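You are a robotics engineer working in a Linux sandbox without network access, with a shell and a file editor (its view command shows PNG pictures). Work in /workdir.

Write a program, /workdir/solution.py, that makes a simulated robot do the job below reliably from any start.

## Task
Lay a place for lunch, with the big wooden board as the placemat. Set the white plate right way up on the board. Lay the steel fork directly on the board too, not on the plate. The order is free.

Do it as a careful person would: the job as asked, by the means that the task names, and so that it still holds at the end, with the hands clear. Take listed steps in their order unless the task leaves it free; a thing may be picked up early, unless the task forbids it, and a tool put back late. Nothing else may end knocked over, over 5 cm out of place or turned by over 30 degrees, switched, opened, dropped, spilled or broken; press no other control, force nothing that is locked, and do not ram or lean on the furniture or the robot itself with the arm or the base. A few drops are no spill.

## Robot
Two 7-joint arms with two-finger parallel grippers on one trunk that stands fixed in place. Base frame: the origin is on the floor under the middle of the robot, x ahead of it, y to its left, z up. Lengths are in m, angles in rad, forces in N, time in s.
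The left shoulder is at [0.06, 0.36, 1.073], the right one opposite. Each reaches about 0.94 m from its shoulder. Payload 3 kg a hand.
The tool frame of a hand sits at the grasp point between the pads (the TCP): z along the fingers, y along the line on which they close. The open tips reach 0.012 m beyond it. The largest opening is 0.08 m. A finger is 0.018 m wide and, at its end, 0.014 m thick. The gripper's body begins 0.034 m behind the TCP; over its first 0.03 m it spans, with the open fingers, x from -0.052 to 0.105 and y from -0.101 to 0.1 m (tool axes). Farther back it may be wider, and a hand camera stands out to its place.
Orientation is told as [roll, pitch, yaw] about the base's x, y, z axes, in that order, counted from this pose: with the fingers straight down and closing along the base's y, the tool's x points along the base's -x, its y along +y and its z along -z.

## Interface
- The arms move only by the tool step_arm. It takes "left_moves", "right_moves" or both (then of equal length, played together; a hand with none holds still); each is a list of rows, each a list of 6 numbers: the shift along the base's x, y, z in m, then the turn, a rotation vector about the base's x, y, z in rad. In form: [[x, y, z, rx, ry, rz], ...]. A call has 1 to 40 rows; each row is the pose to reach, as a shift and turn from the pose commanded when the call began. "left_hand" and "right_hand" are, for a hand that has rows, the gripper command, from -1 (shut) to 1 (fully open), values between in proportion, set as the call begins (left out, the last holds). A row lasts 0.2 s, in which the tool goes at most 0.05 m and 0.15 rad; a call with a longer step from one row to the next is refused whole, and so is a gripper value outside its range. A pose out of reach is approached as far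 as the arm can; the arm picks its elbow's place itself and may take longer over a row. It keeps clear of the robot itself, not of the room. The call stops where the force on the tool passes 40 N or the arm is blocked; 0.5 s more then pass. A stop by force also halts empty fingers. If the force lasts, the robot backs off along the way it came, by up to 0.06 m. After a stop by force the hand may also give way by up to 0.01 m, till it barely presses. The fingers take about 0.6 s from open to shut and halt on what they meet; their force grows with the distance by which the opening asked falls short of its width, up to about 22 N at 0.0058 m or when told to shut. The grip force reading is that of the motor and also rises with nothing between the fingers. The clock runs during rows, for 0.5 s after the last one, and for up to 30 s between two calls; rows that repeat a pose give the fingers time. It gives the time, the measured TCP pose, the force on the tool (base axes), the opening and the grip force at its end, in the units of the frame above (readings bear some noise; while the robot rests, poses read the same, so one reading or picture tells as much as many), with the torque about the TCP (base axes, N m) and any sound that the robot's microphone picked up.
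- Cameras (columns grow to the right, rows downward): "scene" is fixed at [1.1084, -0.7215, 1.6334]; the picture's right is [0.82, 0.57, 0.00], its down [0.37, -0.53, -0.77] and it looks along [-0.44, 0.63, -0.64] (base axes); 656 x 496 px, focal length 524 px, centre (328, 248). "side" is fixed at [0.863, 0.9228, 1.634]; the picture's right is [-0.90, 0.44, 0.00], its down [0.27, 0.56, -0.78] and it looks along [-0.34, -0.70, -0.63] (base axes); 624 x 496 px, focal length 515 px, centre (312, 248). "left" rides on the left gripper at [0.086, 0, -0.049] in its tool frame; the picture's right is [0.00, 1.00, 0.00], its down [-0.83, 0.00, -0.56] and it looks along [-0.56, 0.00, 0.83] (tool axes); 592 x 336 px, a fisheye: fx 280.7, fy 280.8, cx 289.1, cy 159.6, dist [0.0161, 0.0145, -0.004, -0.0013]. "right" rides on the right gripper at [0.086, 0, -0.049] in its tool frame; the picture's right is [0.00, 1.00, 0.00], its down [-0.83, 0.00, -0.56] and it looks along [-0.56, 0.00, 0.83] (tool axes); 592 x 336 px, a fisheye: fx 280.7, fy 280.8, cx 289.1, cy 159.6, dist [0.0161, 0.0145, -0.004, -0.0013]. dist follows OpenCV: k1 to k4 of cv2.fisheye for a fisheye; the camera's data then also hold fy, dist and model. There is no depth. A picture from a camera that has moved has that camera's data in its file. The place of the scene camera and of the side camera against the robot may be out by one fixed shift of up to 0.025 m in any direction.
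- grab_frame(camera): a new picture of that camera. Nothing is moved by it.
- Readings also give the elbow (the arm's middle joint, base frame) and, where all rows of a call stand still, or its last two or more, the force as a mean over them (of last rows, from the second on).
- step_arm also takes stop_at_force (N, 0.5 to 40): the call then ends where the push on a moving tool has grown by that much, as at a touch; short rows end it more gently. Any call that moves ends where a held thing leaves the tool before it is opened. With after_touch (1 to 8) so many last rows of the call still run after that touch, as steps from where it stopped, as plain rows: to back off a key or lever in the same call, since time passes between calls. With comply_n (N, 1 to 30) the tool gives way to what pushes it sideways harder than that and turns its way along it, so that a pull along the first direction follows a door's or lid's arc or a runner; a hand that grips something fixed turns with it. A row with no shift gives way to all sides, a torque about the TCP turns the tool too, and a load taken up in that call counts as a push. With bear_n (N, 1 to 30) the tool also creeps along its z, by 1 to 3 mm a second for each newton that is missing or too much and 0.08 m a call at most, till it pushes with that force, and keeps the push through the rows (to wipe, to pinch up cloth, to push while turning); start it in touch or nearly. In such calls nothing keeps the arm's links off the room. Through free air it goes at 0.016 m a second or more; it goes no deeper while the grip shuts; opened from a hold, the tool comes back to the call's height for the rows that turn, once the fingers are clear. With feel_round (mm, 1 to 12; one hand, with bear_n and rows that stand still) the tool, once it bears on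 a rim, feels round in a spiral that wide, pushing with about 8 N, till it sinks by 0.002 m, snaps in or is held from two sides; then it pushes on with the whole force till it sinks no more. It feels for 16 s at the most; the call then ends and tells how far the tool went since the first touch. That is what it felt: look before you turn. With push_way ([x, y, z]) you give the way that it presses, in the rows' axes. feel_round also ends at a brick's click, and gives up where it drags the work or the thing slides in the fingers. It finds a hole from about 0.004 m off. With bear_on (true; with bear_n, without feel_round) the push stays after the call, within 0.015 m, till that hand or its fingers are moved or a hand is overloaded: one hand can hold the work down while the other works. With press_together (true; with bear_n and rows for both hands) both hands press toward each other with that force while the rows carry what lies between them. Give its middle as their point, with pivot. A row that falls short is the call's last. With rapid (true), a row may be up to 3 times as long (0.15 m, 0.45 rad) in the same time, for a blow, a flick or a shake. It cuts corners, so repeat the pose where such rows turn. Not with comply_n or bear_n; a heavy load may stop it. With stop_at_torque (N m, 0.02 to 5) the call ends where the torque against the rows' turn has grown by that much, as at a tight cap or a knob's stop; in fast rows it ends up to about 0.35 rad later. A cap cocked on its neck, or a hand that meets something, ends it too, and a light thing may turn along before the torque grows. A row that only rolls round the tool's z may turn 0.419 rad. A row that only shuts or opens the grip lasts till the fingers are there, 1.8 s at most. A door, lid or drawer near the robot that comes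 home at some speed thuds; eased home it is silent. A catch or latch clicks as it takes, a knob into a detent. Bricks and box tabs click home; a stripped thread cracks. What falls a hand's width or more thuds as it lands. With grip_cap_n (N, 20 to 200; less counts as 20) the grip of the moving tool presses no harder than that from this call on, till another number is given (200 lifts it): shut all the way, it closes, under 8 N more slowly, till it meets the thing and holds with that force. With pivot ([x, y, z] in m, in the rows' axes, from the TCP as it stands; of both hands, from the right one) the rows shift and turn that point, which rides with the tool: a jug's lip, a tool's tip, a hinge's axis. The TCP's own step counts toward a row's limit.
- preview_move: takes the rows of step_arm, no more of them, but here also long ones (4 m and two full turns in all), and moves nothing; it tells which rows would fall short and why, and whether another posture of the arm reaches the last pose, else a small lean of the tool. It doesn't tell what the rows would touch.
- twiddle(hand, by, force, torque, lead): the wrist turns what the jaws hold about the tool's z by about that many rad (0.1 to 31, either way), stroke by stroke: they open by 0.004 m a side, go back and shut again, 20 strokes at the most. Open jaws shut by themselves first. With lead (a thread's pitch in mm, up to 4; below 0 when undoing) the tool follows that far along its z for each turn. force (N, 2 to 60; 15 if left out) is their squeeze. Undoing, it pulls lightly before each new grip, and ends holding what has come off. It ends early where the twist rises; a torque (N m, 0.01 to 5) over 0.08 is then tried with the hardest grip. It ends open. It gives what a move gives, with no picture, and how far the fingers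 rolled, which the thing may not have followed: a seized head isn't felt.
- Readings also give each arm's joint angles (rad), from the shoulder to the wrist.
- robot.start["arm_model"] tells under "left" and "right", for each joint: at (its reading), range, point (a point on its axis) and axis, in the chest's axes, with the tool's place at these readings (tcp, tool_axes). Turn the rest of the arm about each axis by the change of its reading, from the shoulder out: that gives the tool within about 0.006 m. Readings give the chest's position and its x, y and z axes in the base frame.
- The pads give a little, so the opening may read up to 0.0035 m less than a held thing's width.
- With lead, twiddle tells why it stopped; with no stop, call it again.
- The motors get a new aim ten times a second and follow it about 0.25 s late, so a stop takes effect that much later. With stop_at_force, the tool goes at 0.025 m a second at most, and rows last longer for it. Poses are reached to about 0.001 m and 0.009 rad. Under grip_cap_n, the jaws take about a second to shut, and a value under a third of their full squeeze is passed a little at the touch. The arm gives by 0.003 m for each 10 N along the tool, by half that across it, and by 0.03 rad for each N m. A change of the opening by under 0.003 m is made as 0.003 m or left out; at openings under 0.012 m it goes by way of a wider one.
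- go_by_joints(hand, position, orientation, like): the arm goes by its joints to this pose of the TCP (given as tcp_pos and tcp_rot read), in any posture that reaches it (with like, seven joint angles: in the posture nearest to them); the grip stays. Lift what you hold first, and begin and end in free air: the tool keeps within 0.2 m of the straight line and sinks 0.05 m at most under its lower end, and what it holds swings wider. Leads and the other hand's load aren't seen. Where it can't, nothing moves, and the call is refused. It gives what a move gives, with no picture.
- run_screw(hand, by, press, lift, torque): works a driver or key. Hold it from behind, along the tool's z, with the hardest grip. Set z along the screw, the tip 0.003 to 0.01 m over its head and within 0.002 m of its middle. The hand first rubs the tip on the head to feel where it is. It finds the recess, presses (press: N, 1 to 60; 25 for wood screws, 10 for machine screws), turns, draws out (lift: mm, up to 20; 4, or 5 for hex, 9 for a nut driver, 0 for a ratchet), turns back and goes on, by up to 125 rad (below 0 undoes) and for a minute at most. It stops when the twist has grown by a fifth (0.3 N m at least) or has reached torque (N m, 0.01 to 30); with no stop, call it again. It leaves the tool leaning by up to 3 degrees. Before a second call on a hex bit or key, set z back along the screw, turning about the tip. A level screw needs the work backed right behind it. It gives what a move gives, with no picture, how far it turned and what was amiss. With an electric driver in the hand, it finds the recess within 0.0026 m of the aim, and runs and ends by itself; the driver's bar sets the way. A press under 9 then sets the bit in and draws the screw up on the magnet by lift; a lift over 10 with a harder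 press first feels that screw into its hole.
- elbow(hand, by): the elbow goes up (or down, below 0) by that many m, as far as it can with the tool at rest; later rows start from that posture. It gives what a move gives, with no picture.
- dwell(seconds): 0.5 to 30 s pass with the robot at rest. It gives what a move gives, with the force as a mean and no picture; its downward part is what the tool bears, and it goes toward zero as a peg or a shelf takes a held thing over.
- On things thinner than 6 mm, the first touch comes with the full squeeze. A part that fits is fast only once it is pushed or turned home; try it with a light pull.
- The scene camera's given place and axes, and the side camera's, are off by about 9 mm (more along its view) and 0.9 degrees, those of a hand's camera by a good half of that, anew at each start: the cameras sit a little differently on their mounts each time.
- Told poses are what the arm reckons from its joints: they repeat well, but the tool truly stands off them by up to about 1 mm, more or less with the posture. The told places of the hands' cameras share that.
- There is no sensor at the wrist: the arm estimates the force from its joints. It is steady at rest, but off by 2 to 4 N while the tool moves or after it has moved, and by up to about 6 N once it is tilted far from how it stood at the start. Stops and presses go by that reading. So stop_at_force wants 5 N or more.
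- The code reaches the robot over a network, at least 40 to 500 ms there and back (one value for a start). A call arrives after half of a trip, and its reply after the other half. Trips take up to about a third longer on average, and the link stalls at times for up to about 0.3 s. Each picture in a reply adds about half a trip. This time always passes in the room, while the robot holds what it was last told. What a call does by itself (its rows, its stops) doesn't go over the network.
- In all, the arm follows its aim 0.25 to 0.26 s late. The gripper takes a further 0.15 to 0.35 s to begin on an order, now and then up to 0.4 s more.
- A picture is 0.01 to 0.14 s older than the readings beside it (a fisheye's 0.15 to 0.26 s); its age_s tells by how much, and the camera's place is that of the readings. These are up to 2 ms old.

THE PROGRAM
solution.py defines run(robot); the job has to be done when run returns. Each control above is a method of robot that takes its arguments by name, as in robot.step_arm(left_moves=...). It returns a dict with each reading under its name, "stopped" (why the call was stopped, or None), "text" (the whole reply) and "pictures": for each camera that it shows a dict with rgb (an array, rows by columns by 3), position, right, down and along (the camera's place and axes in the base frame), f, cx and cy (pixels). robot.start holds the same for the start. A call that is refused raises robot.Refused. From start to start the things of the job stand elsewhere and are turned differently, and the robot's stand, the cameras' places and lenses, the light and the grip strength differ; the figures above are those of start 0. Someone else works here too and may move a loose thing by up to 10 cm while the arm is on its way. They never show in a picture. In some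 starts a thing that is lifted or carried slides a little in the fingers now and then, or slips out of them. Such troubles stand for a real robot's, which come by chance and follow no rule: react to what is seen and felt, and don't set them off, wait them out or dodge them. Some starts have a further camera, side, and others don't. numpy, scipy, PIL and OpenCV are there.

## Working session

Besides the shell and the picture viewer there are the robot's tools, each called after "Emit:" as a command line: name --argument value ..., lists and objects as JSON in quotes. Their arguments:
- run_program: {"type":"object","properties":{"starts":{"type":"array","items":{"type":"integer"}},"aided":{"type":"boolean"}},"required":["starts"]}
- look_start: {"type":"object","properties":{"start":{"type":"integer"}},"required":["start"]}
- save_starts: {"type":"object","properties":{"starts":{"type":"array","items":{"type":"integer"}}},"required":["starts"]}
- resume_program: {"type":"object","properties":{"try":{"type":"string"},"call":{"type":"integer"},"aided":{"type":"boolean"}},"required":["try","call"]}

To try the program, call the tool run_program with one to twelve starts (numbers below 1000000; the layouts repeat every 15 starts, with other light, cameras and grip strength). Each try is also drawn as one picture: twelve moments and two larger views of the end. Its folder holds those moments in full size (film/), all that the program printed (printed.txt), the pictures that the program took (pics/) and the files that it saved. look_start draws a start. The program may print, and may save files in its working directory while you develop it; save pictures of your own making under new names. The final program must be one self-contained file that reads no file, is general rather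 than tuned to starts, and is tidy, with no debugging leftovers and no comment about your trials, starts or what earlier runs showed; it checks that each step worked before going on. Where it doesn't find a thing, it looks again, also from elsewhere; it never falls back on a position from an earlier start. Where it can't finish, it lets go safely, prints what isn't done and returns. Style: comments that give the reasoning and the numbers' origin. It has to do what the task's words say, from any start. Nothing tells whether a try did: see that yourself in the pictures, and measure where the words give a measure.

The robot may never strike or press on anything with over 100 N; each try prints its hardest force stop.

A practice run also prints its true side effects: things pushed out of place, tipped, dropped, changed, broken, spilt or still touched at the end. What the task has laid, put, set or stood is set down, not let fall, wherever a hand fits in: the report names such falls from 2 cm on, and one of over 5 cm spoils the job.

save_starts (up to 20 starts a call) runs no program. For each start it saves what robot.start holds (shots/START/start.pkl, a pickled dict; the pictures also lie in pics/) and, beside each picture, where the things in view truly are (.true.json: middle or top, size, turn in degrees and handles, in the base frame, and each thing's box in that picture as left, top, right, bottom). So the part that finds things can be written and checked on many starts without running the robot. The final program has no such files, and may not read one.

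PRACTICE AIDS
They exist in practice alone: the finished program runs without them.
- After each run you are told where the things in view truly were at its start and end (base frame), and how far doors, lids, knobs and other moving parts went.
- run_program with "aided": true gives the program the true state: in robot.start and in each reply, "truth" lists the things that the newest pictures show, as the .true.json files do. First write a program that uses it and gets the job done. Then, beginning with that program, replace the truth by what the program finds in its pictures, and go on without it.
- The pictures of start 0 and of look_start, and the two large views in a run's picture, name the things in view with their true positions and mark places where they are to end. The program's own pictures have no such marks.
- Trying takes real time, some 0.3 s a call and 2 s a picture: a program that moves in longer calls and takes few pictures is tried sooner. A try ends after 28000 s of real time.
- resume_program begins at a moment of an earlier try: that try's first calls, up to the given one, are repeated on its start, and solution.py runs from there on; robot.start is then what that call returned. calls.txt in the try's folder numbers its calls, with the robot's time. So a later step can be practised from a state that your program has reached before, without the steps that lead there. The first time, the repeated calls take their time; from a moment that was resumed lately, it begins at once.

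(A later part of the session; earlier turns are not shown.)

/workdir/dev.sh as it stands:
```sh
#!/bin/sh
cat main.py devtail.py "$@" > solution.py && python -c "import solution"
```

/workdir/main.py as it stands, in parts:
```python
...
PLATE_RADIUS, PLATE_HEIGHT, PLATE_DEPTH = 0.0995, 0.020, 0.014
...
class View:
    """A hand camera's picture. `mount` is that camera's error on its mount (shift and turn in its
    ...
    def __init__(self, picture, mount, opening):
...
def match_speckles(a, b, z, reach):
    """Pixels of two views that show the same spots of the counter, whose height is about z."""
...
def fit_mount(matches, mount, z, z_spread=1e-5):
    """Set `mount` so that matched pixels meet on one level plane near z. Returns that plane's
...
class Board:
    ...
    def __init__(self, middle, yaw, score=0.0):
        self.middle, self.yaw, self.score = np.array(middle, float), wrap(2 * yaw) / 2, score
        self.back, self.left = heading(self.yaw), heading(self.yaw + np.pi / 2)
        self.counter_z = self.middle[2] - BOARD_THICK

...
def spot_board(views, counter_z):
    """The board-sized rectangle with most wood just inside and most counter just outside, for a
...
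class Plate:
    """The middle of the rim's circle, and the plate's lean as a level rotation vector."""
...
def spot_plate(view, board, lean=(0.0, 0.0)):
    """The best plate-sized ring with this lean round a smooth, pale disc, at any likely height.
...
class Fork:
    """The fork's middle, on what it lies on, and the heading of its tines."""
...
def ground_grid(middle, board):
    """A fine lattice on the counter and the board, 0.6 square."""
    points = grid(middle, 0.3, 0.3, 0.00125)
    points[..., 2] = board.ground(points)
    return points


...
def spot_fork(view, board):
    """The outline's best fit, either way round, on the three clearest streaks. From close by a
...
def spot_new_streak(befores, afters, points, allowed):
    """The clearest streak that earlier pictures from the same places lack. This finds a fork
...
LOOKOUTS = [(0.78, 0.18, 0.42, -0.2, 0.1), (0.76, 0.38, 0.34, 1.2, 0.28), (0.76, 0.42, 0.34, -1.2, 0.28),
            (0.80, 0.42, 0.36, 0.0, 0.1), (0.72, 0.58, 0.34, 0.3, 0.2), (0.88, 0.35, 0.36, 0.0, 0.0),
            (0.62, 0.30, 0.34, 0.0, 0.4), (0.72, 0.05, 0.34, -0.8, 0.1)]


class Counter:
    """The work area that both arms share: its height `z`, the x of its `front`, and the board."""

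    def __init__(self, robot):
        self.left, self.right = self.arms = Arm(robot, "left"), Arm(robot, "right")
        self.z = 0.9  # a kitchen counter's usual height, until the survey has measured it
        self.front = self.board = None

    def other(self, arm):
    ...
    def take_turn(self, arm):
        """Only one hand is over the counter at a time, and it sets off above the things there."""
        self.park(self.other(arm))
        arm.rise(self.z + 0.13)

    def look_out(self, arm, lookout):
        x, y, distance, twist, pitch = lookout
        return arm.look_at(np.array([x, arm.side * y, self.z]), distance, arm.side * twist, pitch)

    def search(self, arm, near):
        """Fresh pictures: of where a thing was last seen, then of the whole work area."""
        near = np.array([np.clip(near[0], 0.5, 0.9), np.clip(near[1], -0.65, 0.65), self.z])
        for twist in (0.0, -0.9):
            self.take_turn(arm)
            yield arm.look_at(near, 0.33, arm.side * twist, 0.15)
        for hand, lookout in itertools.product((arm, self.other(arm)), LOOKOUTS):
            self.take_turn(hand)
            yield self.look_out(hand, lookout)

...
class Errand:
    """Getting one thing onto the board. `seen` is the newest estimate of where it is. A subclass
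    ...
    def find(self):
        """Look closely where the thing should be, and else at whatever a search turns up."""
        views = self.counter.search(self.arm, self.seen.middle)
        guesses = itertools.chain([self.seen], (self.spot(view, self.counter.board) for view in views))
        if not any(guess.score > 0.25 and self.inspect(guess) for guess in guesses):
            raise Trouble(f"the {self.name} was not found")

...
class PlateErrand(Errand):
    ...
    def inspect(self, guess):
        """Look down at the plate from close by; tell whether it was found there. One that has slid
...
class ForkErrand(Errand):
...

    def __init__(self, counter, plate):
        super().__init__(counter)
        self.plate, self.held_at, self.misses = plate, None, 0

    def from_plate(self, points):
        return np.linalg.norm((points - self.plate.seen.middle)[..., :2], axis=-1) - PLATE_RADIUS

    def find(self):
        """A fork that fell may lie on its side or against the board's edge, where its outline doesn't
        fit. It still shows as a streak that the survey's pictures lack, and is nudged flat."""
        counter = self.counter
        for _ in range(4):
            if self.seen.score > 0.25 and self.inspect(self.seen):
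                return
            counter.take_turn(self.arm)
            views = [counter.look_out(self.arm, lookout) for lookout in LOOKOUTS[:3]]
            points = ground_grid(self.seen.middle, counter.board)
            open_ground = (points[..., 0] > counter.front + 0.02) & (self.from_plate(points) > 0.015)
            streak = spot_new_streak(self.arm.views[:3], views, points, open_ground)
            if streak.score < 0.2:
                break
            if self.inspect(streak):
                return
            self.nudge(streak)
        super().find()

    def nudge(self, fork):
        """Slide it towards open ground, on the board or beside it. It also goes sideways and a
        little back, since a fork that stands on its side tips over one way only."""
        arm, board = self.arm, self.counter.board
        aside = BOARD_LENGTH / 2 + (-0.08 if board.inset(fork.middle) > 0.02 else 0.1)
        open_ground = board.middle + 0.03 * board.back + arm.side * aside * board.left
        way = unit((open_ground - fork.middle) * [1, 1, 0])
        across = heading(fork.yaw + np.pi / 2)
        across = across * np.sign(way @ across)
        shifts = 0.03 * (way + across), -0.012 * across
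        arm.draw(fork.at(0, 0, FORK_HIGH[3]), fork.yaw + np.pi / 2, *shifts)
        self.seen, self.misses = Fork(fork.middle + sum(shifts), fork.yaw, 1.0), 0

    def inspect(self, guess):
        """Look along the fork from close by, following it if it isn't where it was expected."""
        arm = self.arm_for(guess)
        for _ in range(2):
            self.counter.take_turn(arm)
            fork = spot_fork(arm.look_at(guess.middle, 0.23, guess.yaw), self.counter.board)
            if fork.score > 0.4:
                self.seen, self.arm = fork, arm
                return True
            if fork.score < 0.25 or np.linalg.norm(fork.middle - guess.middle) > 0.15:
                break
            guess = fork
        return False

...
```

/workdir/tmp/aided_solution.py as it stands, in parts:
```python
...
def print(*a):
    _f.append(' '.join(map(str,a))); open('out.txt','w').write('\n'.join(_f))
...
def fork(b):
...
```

View /workdir/tmp/a.png

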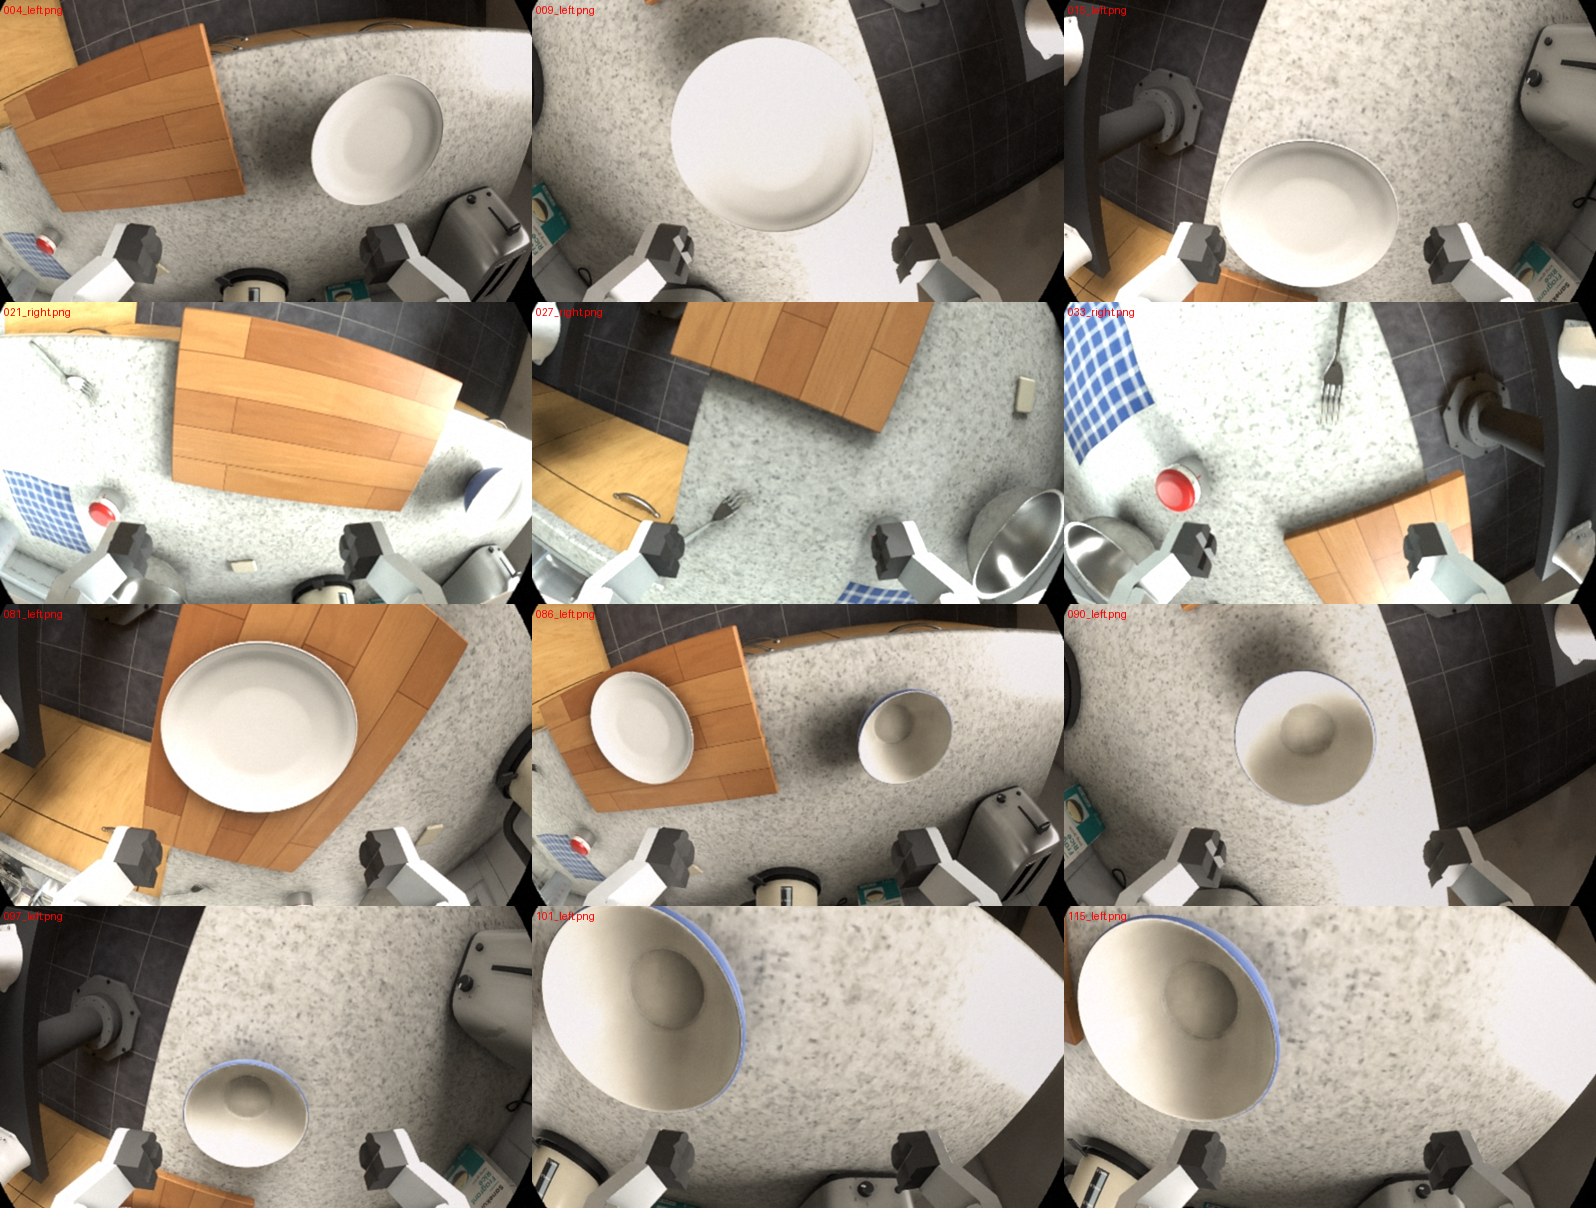

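```bash
cd /workdir; nproc; cat runs/028_start303/pics/033_right.json | head -c 700; echo; cat > off2.py <<'E'
import glob,json,itertools,os,numpy as np
from PIL import Image
import main as M
np.set_printoptions(precision=3, suppress=True, linewidth=170)
def pics(d):
    out=[]
    for f in sorted(glob.glob(d+'/pics/*.png')):
        b=os.path.basename(f)[:-4]; n,cam=b.split('_')[:2]
        if cam in('left','right') and int(n)>0:
            j=json.load(open(f[:-4]+'.json')); j['rgb']=np.array(Image.open(f).convert('RGB')); out.append((int(n),cam,j))
    return out
def load(d,z=0.91):
    P=pics(d); mounts={'left':np.zeros(6),'right':np.zeros(6)}
    V={h:[M.View(j,mounts[h],0.08) for n,c,j in P if c==h] for h in mounts}
    for h in mounts:
        for reach in (0.025,0.006):
            M.fit_mount([m for a,b in itertools.combinations(V[h][:3],2) for m in M.match_speckles(a,b,z,reach)],mounts[h],z,1e-5)
    return V,M.spot_board(V['left'][:3]+V['right'][:3],z)
E
python3 - <<'E'
import off2,main as M,numpy as np,time
V,b=off2.load('runs/028_start303')
print(b.middle,b.score)
for h in V:
    for v in V[h][:3]:
        t=time.time(); f=M.spot_fork(v,b); t1=time.time(); p=M.spot_plate(v,b)
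        print(h,f.middle,round(f.yaw,2),round(f.score,2),'| plate',p.middle,round(p.score,2),round(t1-t,1),round(time.time()-t1,1))
pts=M.ground_grid([0.77,0.35,0.91],b)
s=M.spot_new_streak(V['left'][:3],V['left'][7:10],pts,(pts[...,0]>0.66)&(np.linalg.norm(pts[...,:2]-[0.69,-0.053],axis=-1)>0.115))
print(s.middle,s.yaw,s.score)
E
```

```text
2
{"position": [0.7223, -0.5175, 1.2234], "right": [-0.9321, 0.3623, 0.0008], "down": [0.3443, 0.8849, 0.3136], "along": [0.1129, 0.2926, -0.9496], "f": 280.7, "cx": 289.1, "cy": 159.6, "fy": 280.8, "dist": [0.0161, 0.0145, -0.004, -0.0013], "model": "fisheye", "age_s": 0.184}
[ 0.72  -0.084  0.928] 1.4087143
left [0.713 0.327 0.91 ] -1.24 0.16 | plate [0.777 0.356 0.985] 0.56 2.1 0.5
left [0.858 0.486 0.91 ] 2.44 0.1 | plate [0.772 0.352 0.989] 0.68 2.2 0.5
left [0.992 0.61  0.91 ] 1.47 0.22 | plate [0.772 0.348 0.989] 0.6 2.2 0.5
right [ 0.553 -0.086  0.91 ] -1.47 0.16 | plate [ 0.718 -0.592  0.965] 0.21 2.2 0.5
right [ 0.707 -0.315  0.91 ] -3.07 0.18 | plate [ 0.376 -0.832  0.925] 0.08 2.2 0.5
right [ 0.576 -0.433  0.91 ] 1.46 0.21 | plate [ 0.79  -0.571  0.997] 0.14 2.3 0.5
[0.835 0.295 0.91 ] 0.47123889803846897 0.23986436426639557
```

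View /workdir/tmp/sheet_302.png

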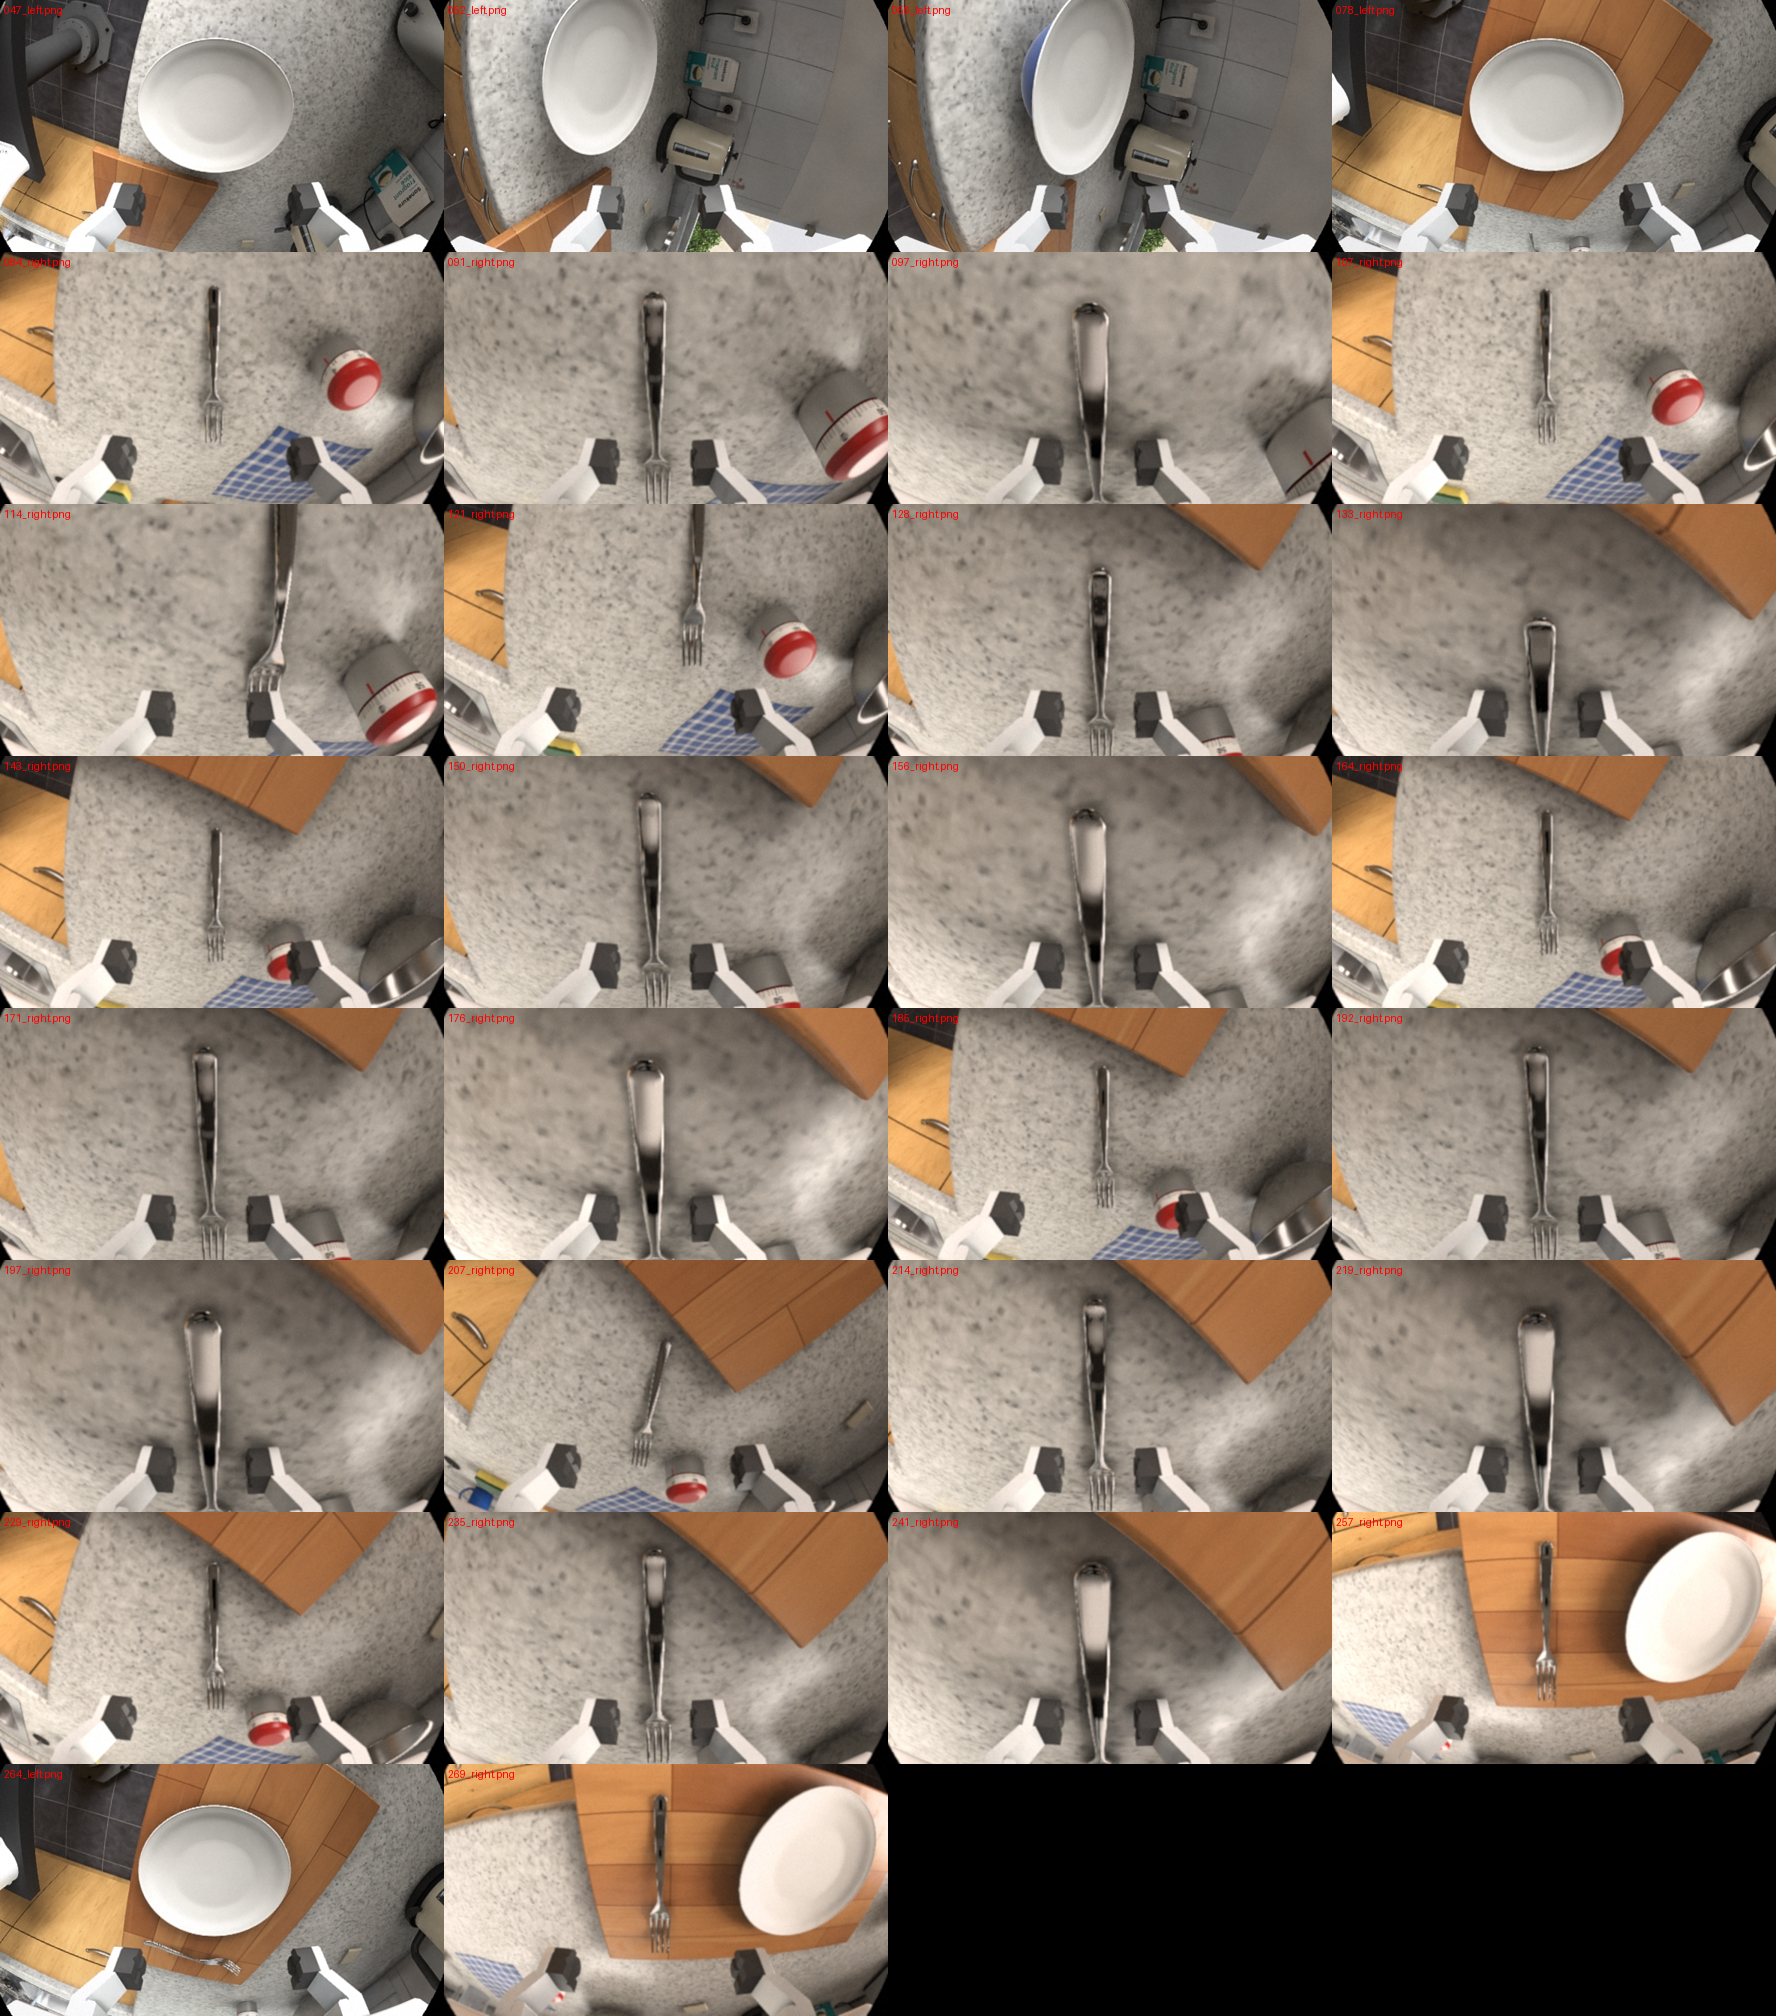

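```bash
cd /workdir; grep -H spot_new_streak runs/*/out.txt | sed 's/runs\///; s/\/out.txt:  spot_new_streak ->//' | cut -c1-90; echo; python3 - <<'E'
import glob,re
rows=[]
for f in sorted(glob.glob('runs/01[2-9]*/out.txt')+glob.glob('runs/02*/out.txt')):
    s=re.findall(r'spot_fork -> Fork\(\[\s*(\S+)\s+(\S+)\s+\S+\s*\] (\S+) s=(\S+)\)',open(f).read())
    if len(s)>=3: rows.append((float(s[1][3]),float(s[0][3]),f.split('/')[1],s[1][:3],s[2]))
rows.sort()
print(len(rows)); 
for r in rows[:14]: print(r)
print('left noise max',sorted(r[1] for r in rows)[-8:])
E
```

```text
017_start257 Fork([ 0.7298 -0.3074  0.9287] 0.733 s=0.36) 
017_start257 Fork([ 0.7166 -0.2696  0.9287] 0.785 s=0.50) 
017_start257 Fork([ 0.7176 -0.2303  0.9287] 0.785 s=0.60) 
017_start257 Fork([ 0.7412 -0.3196  0.9107] 0.052 s=0.63) 
017_start260 Fork([ 0.6971 -0.2634  0.9251] 2.88 s=0.54) 
017_start261 Fork([ 0.741  -0.3146  0.9214] 3.089 s=0.37) 
018_start263 Fork([ 0.7134 -0.2937  0.9101] 2.67 s=0.47) 
018_start263 Fork([ 0.7177 -0.2962  0.9101] 2.67 s=0.47) 
018_start264 Fork([ 0.7901 -0.3169  0.9136] 2.985 s=0.57) 
018_start265 Fork([ 0.7325 -0.289   0.9105] 0.0 s=0.48) 
018_start265 Fork([ 0.7297 -0.2715  0.9105] 0.367 s=0.55) 

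54
(0.44, 0.14, '016_start250', ('0.7763', '-0.3899', '-0.015'), ('0.7716', '-0.3915', '-0.03', '0.69'))
(0.44, 0.19, '015_start243', ('0.6889', '-0.5318', '1.084'), ('0.6877', '-0.5352', '1.077', '0.70'))
(0.45, 0.24, '017_start258', ('0.6877', '-0.5294', '1.062'), ('0.6862', '-0.5341', '1.07', '0.72'))
(0.46, 0.24, '019_start270', ('0.7785', '-0.4449', '-0.875'), ('0.7829', '-0.4502', '-0.875', '0.68'))
(0.47, 0.2, '012_start221', ('0.7593', '-0.5063', '-0.801'), ('0.7596', '-0.5056', '-0.808', '0.64'))
(0.47, 0.25, '016_start255', ('0.7791', '-0.4458', '-0.875'), ('0.7823', '-0.4495', '-0.875', '0.73'))
(0.49, 0.2, '012_start226', ('0.7699', '-0.5207', '-1.137'), ('0.7736', '-0.5253', '-1.122', '0.66'))
(0.51, 0.21, '020_start273', ('0.693', '-0.5242', '1.062'), ('0.6885', '-0.5353', '1.062', '0.67'))
(0.52, 0.18, '012_start220', ('0.7749', '-0.3925', '-0.008'), ('0.7727', '-0.392', '-0.037', '0.69'))
(0.53, 0.21, '016_start254', ('0.7066', '-0.4242', '1.503'), ('0.7067', '-0.423', '1.466', '0.68'))
(0.54, 0.16, '018_start265', ('0.772', '-0.3939', '-0.015'), ('0.771', '-0.3931', '-0.038', '0.69'))
(0.55, 0.17, '012_start223', ('0.8004', '-0.5416', '-1.384'), ('0.8012', '-0.5434', '-1.399', '0.74'))
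(0.56, 0.18, '012_start224', ('0.7059', '-0.4314', '1.489'), ('0.7065', '-0.4269', '1.481', '0.71'))
(0.57, 0.17, '017_start262', ('0.7509', '-0.5281', '2.169'), ('0.7514', '-0.5312', '2.184', '0.70'))
left noise max [0.24, 0.24, 0.24, 0.24, 0.25, 0.26, 0.26, 0.32]
```

```bash
cd /workdir; python3 - <<'E'
s=open('main.py').read()
old=s[s.index("    def __init__(self, counter, plate):\n        super().__init__(counter)"):s.index("    def nudge(self, fork):")]
new='''    def __init__(self, counter, plate):
        super().__init__(counter)
        self.plate, self.plate_before = plate, plate.seen.middle
        self.sighted, self.held_at, self.misses = False, None, 0

    def from_plate(self, points):
        return np.linalg.norm((points - self.plate.seen.middle)[..., :2], axis=-1) - PLATE_RADIUS

    def new_streak(self):
        """The clearest streak near the fork's last place that the survey's pictures lack. The plate
        is new in them too, and so is what it hid, which slanting views spread by some 5 cm."""
        counter = self.counter
        counter.take_turn(self.arm)
        views = [counter.look_out(self.arm, lookout) for lookout in LOOKOUTS[:3]]
        points = ground_grid(self.seen.middle, counter.board)
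        uncovered = np.linalg.norm((points - self.plate_before)[..., :2], axis=-1) < PLATE_RADIUS + 0.05
        open_ground = (points[..., 0] > counter.front + 0.02) & (self.from_plate(points) > 0.015) & ~uncovered
        return spot_new_streak(self.arm.views[:3], views, points, open_ground)

    def find(self):
        """A fork that fell may lie on its side or against the board's edge, where its outline doesn't
        fit. It still shows as a new streak, of 0.35 or more, and is nudged flat. A mere streak is
        trusted only near where the fork has been sighted from close by."""
        for _ in range(4 if self.sighted else 0):
            if self.inspect(self.seen):
                return
            streak = self.new_streak()
            if streak.score < 0.3:
                break
            if self.inspect(streak):
                return
            self.nudge(streak)
        super().find()

'''
s=s.replace(old,new)
s=s.replace('''            if fork.score > 0.4:
                self.seen, self.arm = fork, arm
''','''            if fork.score > 0.4:
                self.seen, self.arm, self.sighted = fork, arm, True
''')
open('main.py','w').write(s)
E
awk 'length>110' main.py; diff tmp/main_v9.py main.py | head -5; cat x_dropfork.py; ./dev.sh; cat brief.py | head -30
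```

```text
1015c1015,1016
<         self.plate, self.held_at, self.misses = plate, None, 0
---
>         self.plate, self.plate_before = plate, plate.seen.middle
>         self.sighted, self.held_at, self.misses = False, None, 0

# ---- test: drop the fork several times on its way
_place=ForkErrand.place; _left=[1]*3; ForkErrand.ATTEMPTS=16
def _dropping(self):
    if not _left: return _place(self)
    _left.pop(); arm=self.arm; board=self.counter.board
    rng=np.random.default_rng(int(abs(arm.position[0]*1e4+arm.position[1]*1e5))%10000)
    # where its middle is let go, relative to the board's right edge
    over=rng.uniform(*OVER); back=rng.uniform(*BACK); yaw=rng.uniform(*YAW)*rng.choice([-1,1]); h=rng.uniform(*HIGH)
    goal=Fork(board.middle+(over-BOARD_LENGTH/2)*board.left+back*board.back, board.yaw+yaw)
    turned=turn((goal.yaw-self.seen.yaw)*UP); axes=turned@arm.axes
    tcp=goal.at(self.held_at,0,h+0.012)
    lifted=np.r_[arm.position[:2],self.counter.z+0.08]
    for p,a,s in ((lifted,arm.axes,0.013),(np.r_[tcp[:2],lifted[2]],axes,0.03),(tcp,axes,0.02)):
        if not(arm.move(p,a,s) and arm.holds): break
    arm.grip(0.03)
    _out.append(f'  DROP {np.round([over,back,yaw,h],3)}')
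    yaw = np.arctan2(arm.axes[1, 1], arm.axes[0, 1]) - np.pi / 2
    self.seen = Fork([*arm.position[:2], board.ground(arm.position)], yaw, 1.0)
    return False
ForkErrand.place=_dropping
OVER=(-0.02,0.015); BACK=(0.0,0.05); YAW=(0,0.35); HIGH=(0.035,0.05)
import sys,re
t=open(sys.argv[1]+'/out.txt').read().split('\n')
start=sys.argv[2] if len(sys.argv)>2 else 'DROP'
n=int(sys.argv[3]) if len(sys.argv)>3 else 60
k=next(i for i,l in enumerate(t) if start in l); out=[]
for l in t[k:]:
    if 'picture' in l or 'fit_mount' in l or '_board' in l or 'lay_' in l or 'in_place_' in l or 'preview' in l or 'board_moved -> False' in l: continue
    m=re.match(r'(\d+) t=\d+ (\w)\w+ (\[.*?\]) (\[.*?\]) w=(\S+) F=(\[.*?\]).*G=\S+ ?(.*)',l)
    if m:
        z=float(m[3].split(',')[2][:-1])
        if z>1.05 and not m[7]: continue
        l=f"{m[1]}{m[2]} {m[3]} w={m[5]} F={m[6]} {m[7][:70]}".replace(', ',' ')
    out.append(l[:150])
print('\n'.join(out[:n]))
```

Emit:
run_program --starts '[303,302]'

```text
start 303: the program ran to its end; ended at 342 s after 175 calls; force stops 0; side effects: none; picture: runs/029_start303/film.png
truly, at the start (base frame, m): side plate middle [0.77, 0.35, 0.982], turned -180.0 degrees; large chopping board middle [0.72, -0.085, 0.919], turned -90.0 degrees; fork middle [0.688, -0.533, 0.921], turned 61.0 degrees; cereal bowl middle [0.77, 0.35, 0.944], turned -180.0 degrees
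truly, at the end (base frame, m): side plate middle [0.69, -0.053, 0.938], turned 163.0 degrees; large chopping board middle [0.72, -0.085, 0.919], turned -90.0 degrees; fork middle [0.721, -0.23, 0.939], turned -1.0 degrees; cereal bowl middle [0.77, 0.35, 0.944], turned 180.0 degrees
truly, parts that move: toaster browning dial turns from 0 (shut) to 250 (open) degrees: 100 at the start, 100 to 100 on the way, 100 at the end; toaster cancel button slides from 0 (shut) to 2 (open) mm: -0 at the start, -0 to -0 on the way, -0 at the end; toaster lever slides from 0 (shut) to 76 (open) mm: -0 at the start, -0 to -0 on the way, -0 at the end; dial turns from 0 (shut) to 355 (open) degrees: 0 at the start, 0 to 0 on the way, 0 at the end; shallow drawer slides from 0 (shut) to 370 (open) mm: 0 at the start, 0 to 0 on the way, 0 at the end; food cupboard door turns from 0 (shut) to 98 (open) degrees: 0 at the start, 0 to 0 on the way, 0 at the end
The plate lies on the board.
The fork lies on the board.

start 302: the program ran to its end; ended at 187 s after 117 calls; force stops 0; side effects: none; picture: runs/029_start302/film.png
truly, at the start (base frame, m): side plate middle [0.77, 0.35, 0.982], turned -180.0 degrees; large chopping board middle [0.72, -0.085, 0.919], turned -90.0 degrees; fork middle [0.834, -0.53, 0.921], turned -65.0 degrees
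truly, at the end (base frame, m): side plate middle [0.69, -0.052, 0.938], turned 164.0 degrees; large chopping board middle [0.72, -0.085, 0.919], turned -90.0 degrees; fork middle [0.721, -0.231, 0.939], turned 0.0 degrees; cereal bowl middle [0.77, 0.35, 0.944], turned 180.0 degrees
truly, parts that move: toaster browning dial turns from 0 (shut) to 250 (open) degrees: 100 at the start, 100 to 100 on the way, 100 at the end; toaster cancel button slides from 0 (shut) to 2 (open) mm: -0 at the start, -0 to -0 on the way, -0 at the end; toaster lever slides from 0 (shut) to 76 (open) mm: -0 at the start, -0 to -0 on the way, -0 at the end; dial turns from 0 (shut) to 355 (open) degrees: 0 at the start, 0 to 0 on the way, 0 at the end; shallow drawer slides from 0 (shut) to 370 (open) mm: 0 at the start, 0 to 0 on the way, 0 at the end
The plate lies on the board.
The fork lies on the board.
```

```bash
cd /workdir; grep -E "spot_fork|pick_|place_|streak" runs/029_start303/out.txt | cut -c1-100; echo; python3 - <<'E'
import glob,re,collections
# where along the carry did the fork leave the fingers, and with what grip
n=0;slips=[];per=collections.defaultdict(lambda:[0,0])
for f in sorted(glob.glob('runs/0*/out.txt')):
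    t=open(f).read()
    if 'DROP' in t or 'pick_fork' not in t: continue
    L=t.split('\n')
    for i,l in enumerate(L):
        if 'pick_fork -> True' in l:
            g=re.search(r'w=(\S+).*G=(\S+)',L[i-1])
            j=next(k for k in range(i,len(L)) if 'place_fork' in L[k] and 'in_place' not in L[k])
            ok='True' in L[j]; per[f.split('/')[1]][0]+=1
            if not ok:
                per[f.split('/')[1]][1]+=1
                slips.append((f.split('/')[1],g and g.groups(),sum(' t=' in x for x in L[i:j])))
print(len(per),'runs',sum(v[0] for v in per.values()),'grips',len(slips),'lost')
for s in slips: print(s)
E
```

```text
  spot_fork -> Fork([0.9918 0.6113 0.9104] 1.473 s=0.23) 
  spot_fork -> Fork([ 0.5757 -0.4328  0.9104] 1.474 s=0.20) 
  in_place_plate -> False 
  pick_plate -> True 
  place_plate -> True 
  in_place_plate -> True 
  spot_fork -> Fork([1.0634 0.7381 0.9104] -2.962 s=0.10) 
  spot_fork -> Fork([1.1071 0.6142 0.9104] -0.112 s=0.26) 
  spot_fork -> Fork([1.1073 0.6216 0.9104] -0.06 s=0.24) 
  spot_fork -> Fork([0.8638 0.0637 0.9132] -1.691 s=0.07) 
  spot_fork -> Fork([0.7186 0.2912 0.9104] 1.855 s=0.17) 
  spot_fork -> Fork([0.9907 0.6102 0.9104] 1.488 s=0.21) 
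  spot_fork -> Fork([0.7189 0.305  0.9104] -1.294 s=0.17) 
  spot_fork -> Fork([0.75   0.3751 0.9104] -1.832 s=0.11) 
  spot_fork -> Fork([0.7228 0.2823 0.9104] 1.773 s=0.18) 
  spot_fork -> Fork([0.7192 0.395  0.9104] -1.354 s=0.16) 
  spot_fork -> Fork([0.7485 0.0292 0.9284] 3.082 s=0.16) 
  spot_fork -> Fork([ 0.7557 -0.3179  0.9104] -3.052 s=0.17) 
  spot_fork -> Fork([ 0.6893 -0.3166  0.9104] 3.127 s=0.19) 
  spot_fork -> Fork([ 0.5763 -0.4632  0.9104] 1.534 s=0.20) 
  spot_fork -> Fork([ 0.686  -0.5369  0.9104] 1.055 s=0.67) 
  spot_fork -> Fork([ 0.6865 -0.5364  0.9104] 1.055 s=0.75) 
  in_place_fork -> False 
  pick_fork -> True 
  in_place_plate -> True 
  place_fork -> True 
  spot_fork -> Fork([ 0.7198 -0.2325  0.9284] -0.022 s=0.54) 
  in_place_fork -> True 
  in_place_plate -> True 
  spot_fork -> Fork([ 0.7207 -0.2321  0.9284] -0.022 s=0.55) 
  in_place_fork -> True 

24 runs 29 grips 5 lost
('015_start246', ('0.0079', '30.6'), 1)
('019_start270', ('0.0084', '30.4'), 1)
('020_start275', ('0.0082', '30.6'), 2)
('020_start276', ('0.0081', '22.1'), 2)
('020_start281', ('0.008', '31.0'), 1)
```

```bash
cd /workdir; python3 - <<'E'
s=open('main.py').read()
s=s.replace('''            (0.62, 0.30, 0.34, 0.0, 0.4), (0.72, 0.05, 0.34, -0.8, 0.1)]

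''','''            (0.62, 0.30, 0.34, 0.0, 0.4), (0.72, 0.05, 0.34, -0.8, 0.1)]
# The work area's least and greatest x and y. Beyond it stand tall things, like the kettle.
WORK_AREA = (0.5, -0.65), (0.9, 0.65)


def worth_a_look(guess):
    """A close look brings the hand low, so a doubtful guess gets one only inside the work area."""
    inside = np.allclose(np.clip(guess.middle[:2], *WORK_AREA), guess.middle[:2])
    return guess.score > (0.25 if inside else 0.4)

''')
s=s.replace("near = np.array([np.clip(near[0], 0.5, 0.9), np.clip(near[1], -0.65, 0.65), self.z])","near = np.r_[np.clip(near[:2], *WORK_AREA), self.z]")
s=s.replace("if not any(guess.score > 0.25 and self.inspect(guess) for guess in guesses):","if not any(worth_a_look(guess) and self.inspect(guess) for guess in guesses):")
s=s.replace("if fork.score < 0.25 or np.linalg.norm(fork.middle - guess.middle) > 0.15:","if not worth_a_look(fork) or np.linalg.norm(fork.middle - guess.middle) > 0.15:")
open('main.py','w').write(s)
E
awk 'length>110' main.py; grep -n "worth_a_look\|WORK_AREA" main.py
cat > x_weak.py <<'E'

# ---- test: both first guesses are useless and on the wrong side
_init=Errand.__init__
def _weak(self,counter):
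    _init(self,counter)
    if self.name=='fork': self.seen=Fork([1.0,0.62,counter.z],1.5,0.3); self.arm=counter.left
    else: self.seen=Plate([0.9,-0.6,counter.z+0.05],score=0.1); self.arm=counter.right
Errand.__init__=_weak
E
./dev.sh x_weak.py; python3 - <<'E'
# the layouts in which the robot stands nearest to the counter
print([s%15 for s in (298,301,305)])
E
```

```text
707:WORK_AREA = (0.5, -0.65), (0.9, 0.65)
710:def worth_a_look(guess):
712:    inside = np.allclose(np.clip(guess.middle[:2], *WORK_AREA), guess.middle[:2])
746:        near = np.r_[np.clip(near[:2], *WORK_AREA), self.z]
856:        if not any(worth_a_look(guess) and self.inspect(guess) for guess in guesses):
1077:            if not worth_a_look(fork) or np.linalg.norm(fork.middle - guess.middle) > 0.15:
[13, 1, 5]
```

Emit:
run_program --starts '[298,301,305,299,306]'

```text
start 298: the program ran to its end; ended at 1165 s after 2008 calls; force stops 0; side effects: none; picture: runs/030_start298/film.png
truly, at the start (base frame, m): side plate middle [0.72, 0.35, 0.982], turned -180.0 degrees; large chopping board middle [0.67, -0.085, 0.919], turned -90.0 degrees; fork middle [0.801, -0.547, 0.921], turned -80.0 degrees; cereal bowl middle [0.72, 0.35, 0.944], turned -180.0 degrees; shallow drawer middle [0.791, 0.085, 0.775], slid to 0.0 (shut 0.0, open 0.37)
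truly, at the end (base frame, m): side plate middle [0.652, -0.055, 0.938], turned -88.0 degrees; large chopping board middle [0.67, -0.085, 0.919], turned -90.0 degrees; fork middle [0.801, -0.547, 0.921], turned -80.0 degrees; cereal bowl middle [0.723, 0.362, 0.944], turned 174.0 degrees
truly, parts that move: shallow drawer slides from 0 (shut) to 370 (open) mm: 0 at the start, 0 to 0 on the way, 0 at the end; toaster browning dial turns from 0 (shut) to 250 (open) degrees: 100 at the start, 100 to 100 on the way, 100 at the end; toaster cancel button slides from 0 (shut) to 2 (open) mm: -0 at the start, -0 to -0 on the way, -0 at the end; toaster lever slides from 0 (shut) to 76 (open) mm: -0 at the start, -0 to -0 on the way, -0 at the end; dial turns from 0 (shut) to 355 (open) degrees: 0 at the start, 0 to 0 on the way, 0 at the end; kettle switch turns from 0 (shut) to 14 (open) degrees: 0 at the start, 0 to 0 on the way, 0 at the end; kettle lid turns from 0 (shut) to 82 (open) degrees: -0 at the start, -0 to -0 on the way, -0 at the end
The plate lies on the board.
Not done: the fork is not laid on the board.

start 301: the program ran to its end; ended at 329 s after 223 calls; force stops 0; side effects: none; picture: runs/030_start301/film.png
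truly, at the start (base frame, m): side plate middle [0.72, 0.3, 0.982], turned -180.0 degrees; large chopping board middle [0.67, -0.135, 0.919], turned -90.0 degrees; fork middle [0.774, -0.525, 0.921], turned -64.0 degrees; cereal bowl middle [0.72, 0.3, 0.944], turned -180.0 degrees
truly, at the end (base frame, m): side plate middle [0.64, -0.104, 0.938], turned 168.0 degrees; large chopping board middle [0.67, -0.135, 0.919], turned -90.0 degrees; fork middle [0.671, -0.283, 0.939], turned -2.0 degrees; cereal bowl middle [0.72, 0.3, 0.944], turned -180.0 degrees
truly, parts that move: toaster browning dial turns from 0 (shut) to 250 (open) degrees: 100 at the start, 100 to 100 on the way, 100 at the end; toaster cancel button slides from 0 (shut) to 2 (open) mm: -0 at the start, -0 to -0 on the way, -0 at the end; toaster lever slides from 0 (shut) to 76 (open) mm: -0 at the start, -0 to -0 on the way, -0 at the end; dial turns from 0 (shut) to 355 (open) degrees: 0 at the start, 0 to 0 on the way, 0 at the end; kettle switch turns from 0 (shut) to 14 (open) degrees: 0 at the start, 0 to 0 on the way, 0 at the end; shallow drawer slides from 0 (shut) to 370 (open) mm: 0 at the start, 0 to 0 on the way, 0 at the end
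The plate lies on the board.
The fork lies on the board.

start 305: the program ran to its end; ended at 607 s after 475 calls; force stops 0; side effects: none; picture: runs/030_start305/film.png
truly, at the start (base frame, m): side plate middle [0.72, 0.4, 0.982], turned -180.0 degrees; large chopping board middle [0.67, -0.035, 0.919], turned -90.0 degrees; fork middle [0.65, -0.467, 0.921], turned 138.0 degrees; cereal bowl middle [0.72, 0.4, 0.944], turned -180.0 degrees
truly, at the end (base frame, m): side plate middle [0.639, -0.004, 0.938], turned 159.0 degrees; large chopping board middle [0.67, -0.035, 0.919], turned -90.0 degrees; fork middle [0.668, -0.18, 0.939], turned 0.0 degrees; cereal bowl middle [0.72, 0.4, 0.944], turned -180.0 degrees
truly, parts that move: toaster browning dial turns from 0 (shut) to 250 (open) degrees: 100 at the start, 100 to 100 on the way, 100 at the end; kettle switch turns from 0 (shut) to 14 (open) degrees: 0 at the start, 0 to 0 on the way, 0 at the end; kettle lid turns from 0 (shut) to 82 (open) degrees: -0 at the start, -0 to -0 on the way, -0 at the end; toaster cancel button slides from 0 (shut) to 2 (open) mm: -0 at the start, -0 to -0 on the way, -0 at the end; toaster lever slides from 0 (shut) to 76 (open) mm: -0 at the start, -0 to -0 on the way, -0 at the end; dial turns from 0 (shut) to 355 (open) degrees: 0 at the start, 0 to 0 on the way, 0 at the end; shallow drawer slides from 0 (shut) to 370 (open) mm: 0 at the start, 0 to 0 on the way, 0 at the end
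The plate lies on the board.
The fork lies on the board.

start 299: the program ran to its end; ended at 298 s after 207 calls; force stops 0; side effects: none; picture: runs/030_start299/film.png
truly, at the start (base frame, m): side plate middle [0.82, 0.35, 0.982], turned 180.0 degrees; large chopping board middle [0.77, -0.085, 0.919], turned -90.0 degrees; fork middle [0.706, -0.427, 0.921], turned 85.0 degrees; cereal bowl middle [0.82, 0.35, 0.944], turned 180.0 degrees
truly, at the end (base frame, m): side plate middle [0.737, -0.054, 0.938], turned 164.0 degrees; large chopping board middle [0.77, -0.085, 0.919], turned -90.0 degrees; fork middle [0.762, -0.235, 0.939], turned 0.0 degrees; cereal bowl middle [0.82, 0.35, 0.944], turned 180.0 degrees
truly, parts that move: toaster browning dial turns from 0 (shut) to 250 (open) degrees: 100 at the start, 100 to 100 on the way, 100 at the end; toaster cancel button slides from 0 (shut) to 2 (open) mm: -0 at the start, -0 to -0 on the way, -0 at the end; dial turns from 0 (shut) to 355 (open) degrees: 0 at the start, 0 to 0 on the way, 0 at the end; toaster lever slides from 0 (shut) to 76 (open) mm: -0 at the start, -0 to -0 on the way, -0 at the end; shallow drawer slides from 0 (shut) to 370 (open) mm: 0 at the start, 0 to 0 on the way, 0 at the end; food cupboard door turns from 0 (shut) to 98 (open) degrees: 0 at the start, 0 to 0 on the way, 0 at the end
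The plate lies on the board.
The fork lies on the board.

start 306: the program ran to its end; ended at 326 s after 212 calls; force stops 0; side effects: none; picture: runs/030_start306/film.png
truly, at the start (base frame, m): side plate middle [0.77, 0.35, 0.982], turned -180.0 degrees; large chopping board middle [0.72, -0.085, 0.919], turned -90.0 degrees; fork middle [0.829, -0.563, 0.921], turned 0.0 degrees; cereal bowl middle [0.77, 0.35, 0.944], turned -180.0 degrees; shallow drawer middle [0.841, 0.085, 0.775], slid to 0.0 (shut 0.0, open 0.37)
truly, at the end (base frame, m): side plate middle [0.691, -0.055, 0.938], turned 164.0 degrees; large chopping board middle [0.72, -0.085, 0.919], turned -90.0 degrees; fork middle [0.714, -0.233, 0.939], turned 0.0 degrees; cereal bowl middle [0.77, 0.35, 0.944], turned 180.0 degrees
truly, parts that move: shallow drawer slides from 0 (shut) to 370 (open) mm: 0 at the start, 0 to 0 on the way, 0 at the end; toaster browning dial turns from 0 (shut) to 250 (open) degrees: 100 at the start, 100 to 100 on the way, 100 at the end; toaster cancel button slides from 0 (shut) to 2 (open) mm: -0 at the start, -0 to -0 on the way, -0 at the end; toaster lever slides from 0 (shut) to 76 (open) mm: -0 at the start, -0 to -0 on the way, -0 at the end; dial turns from 0 (shut) to 355 (open) degrees: 0 at the start, 0 to 0 on the way, 0 at the end
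The plate lies on the board.
The fork lies on the board.
```

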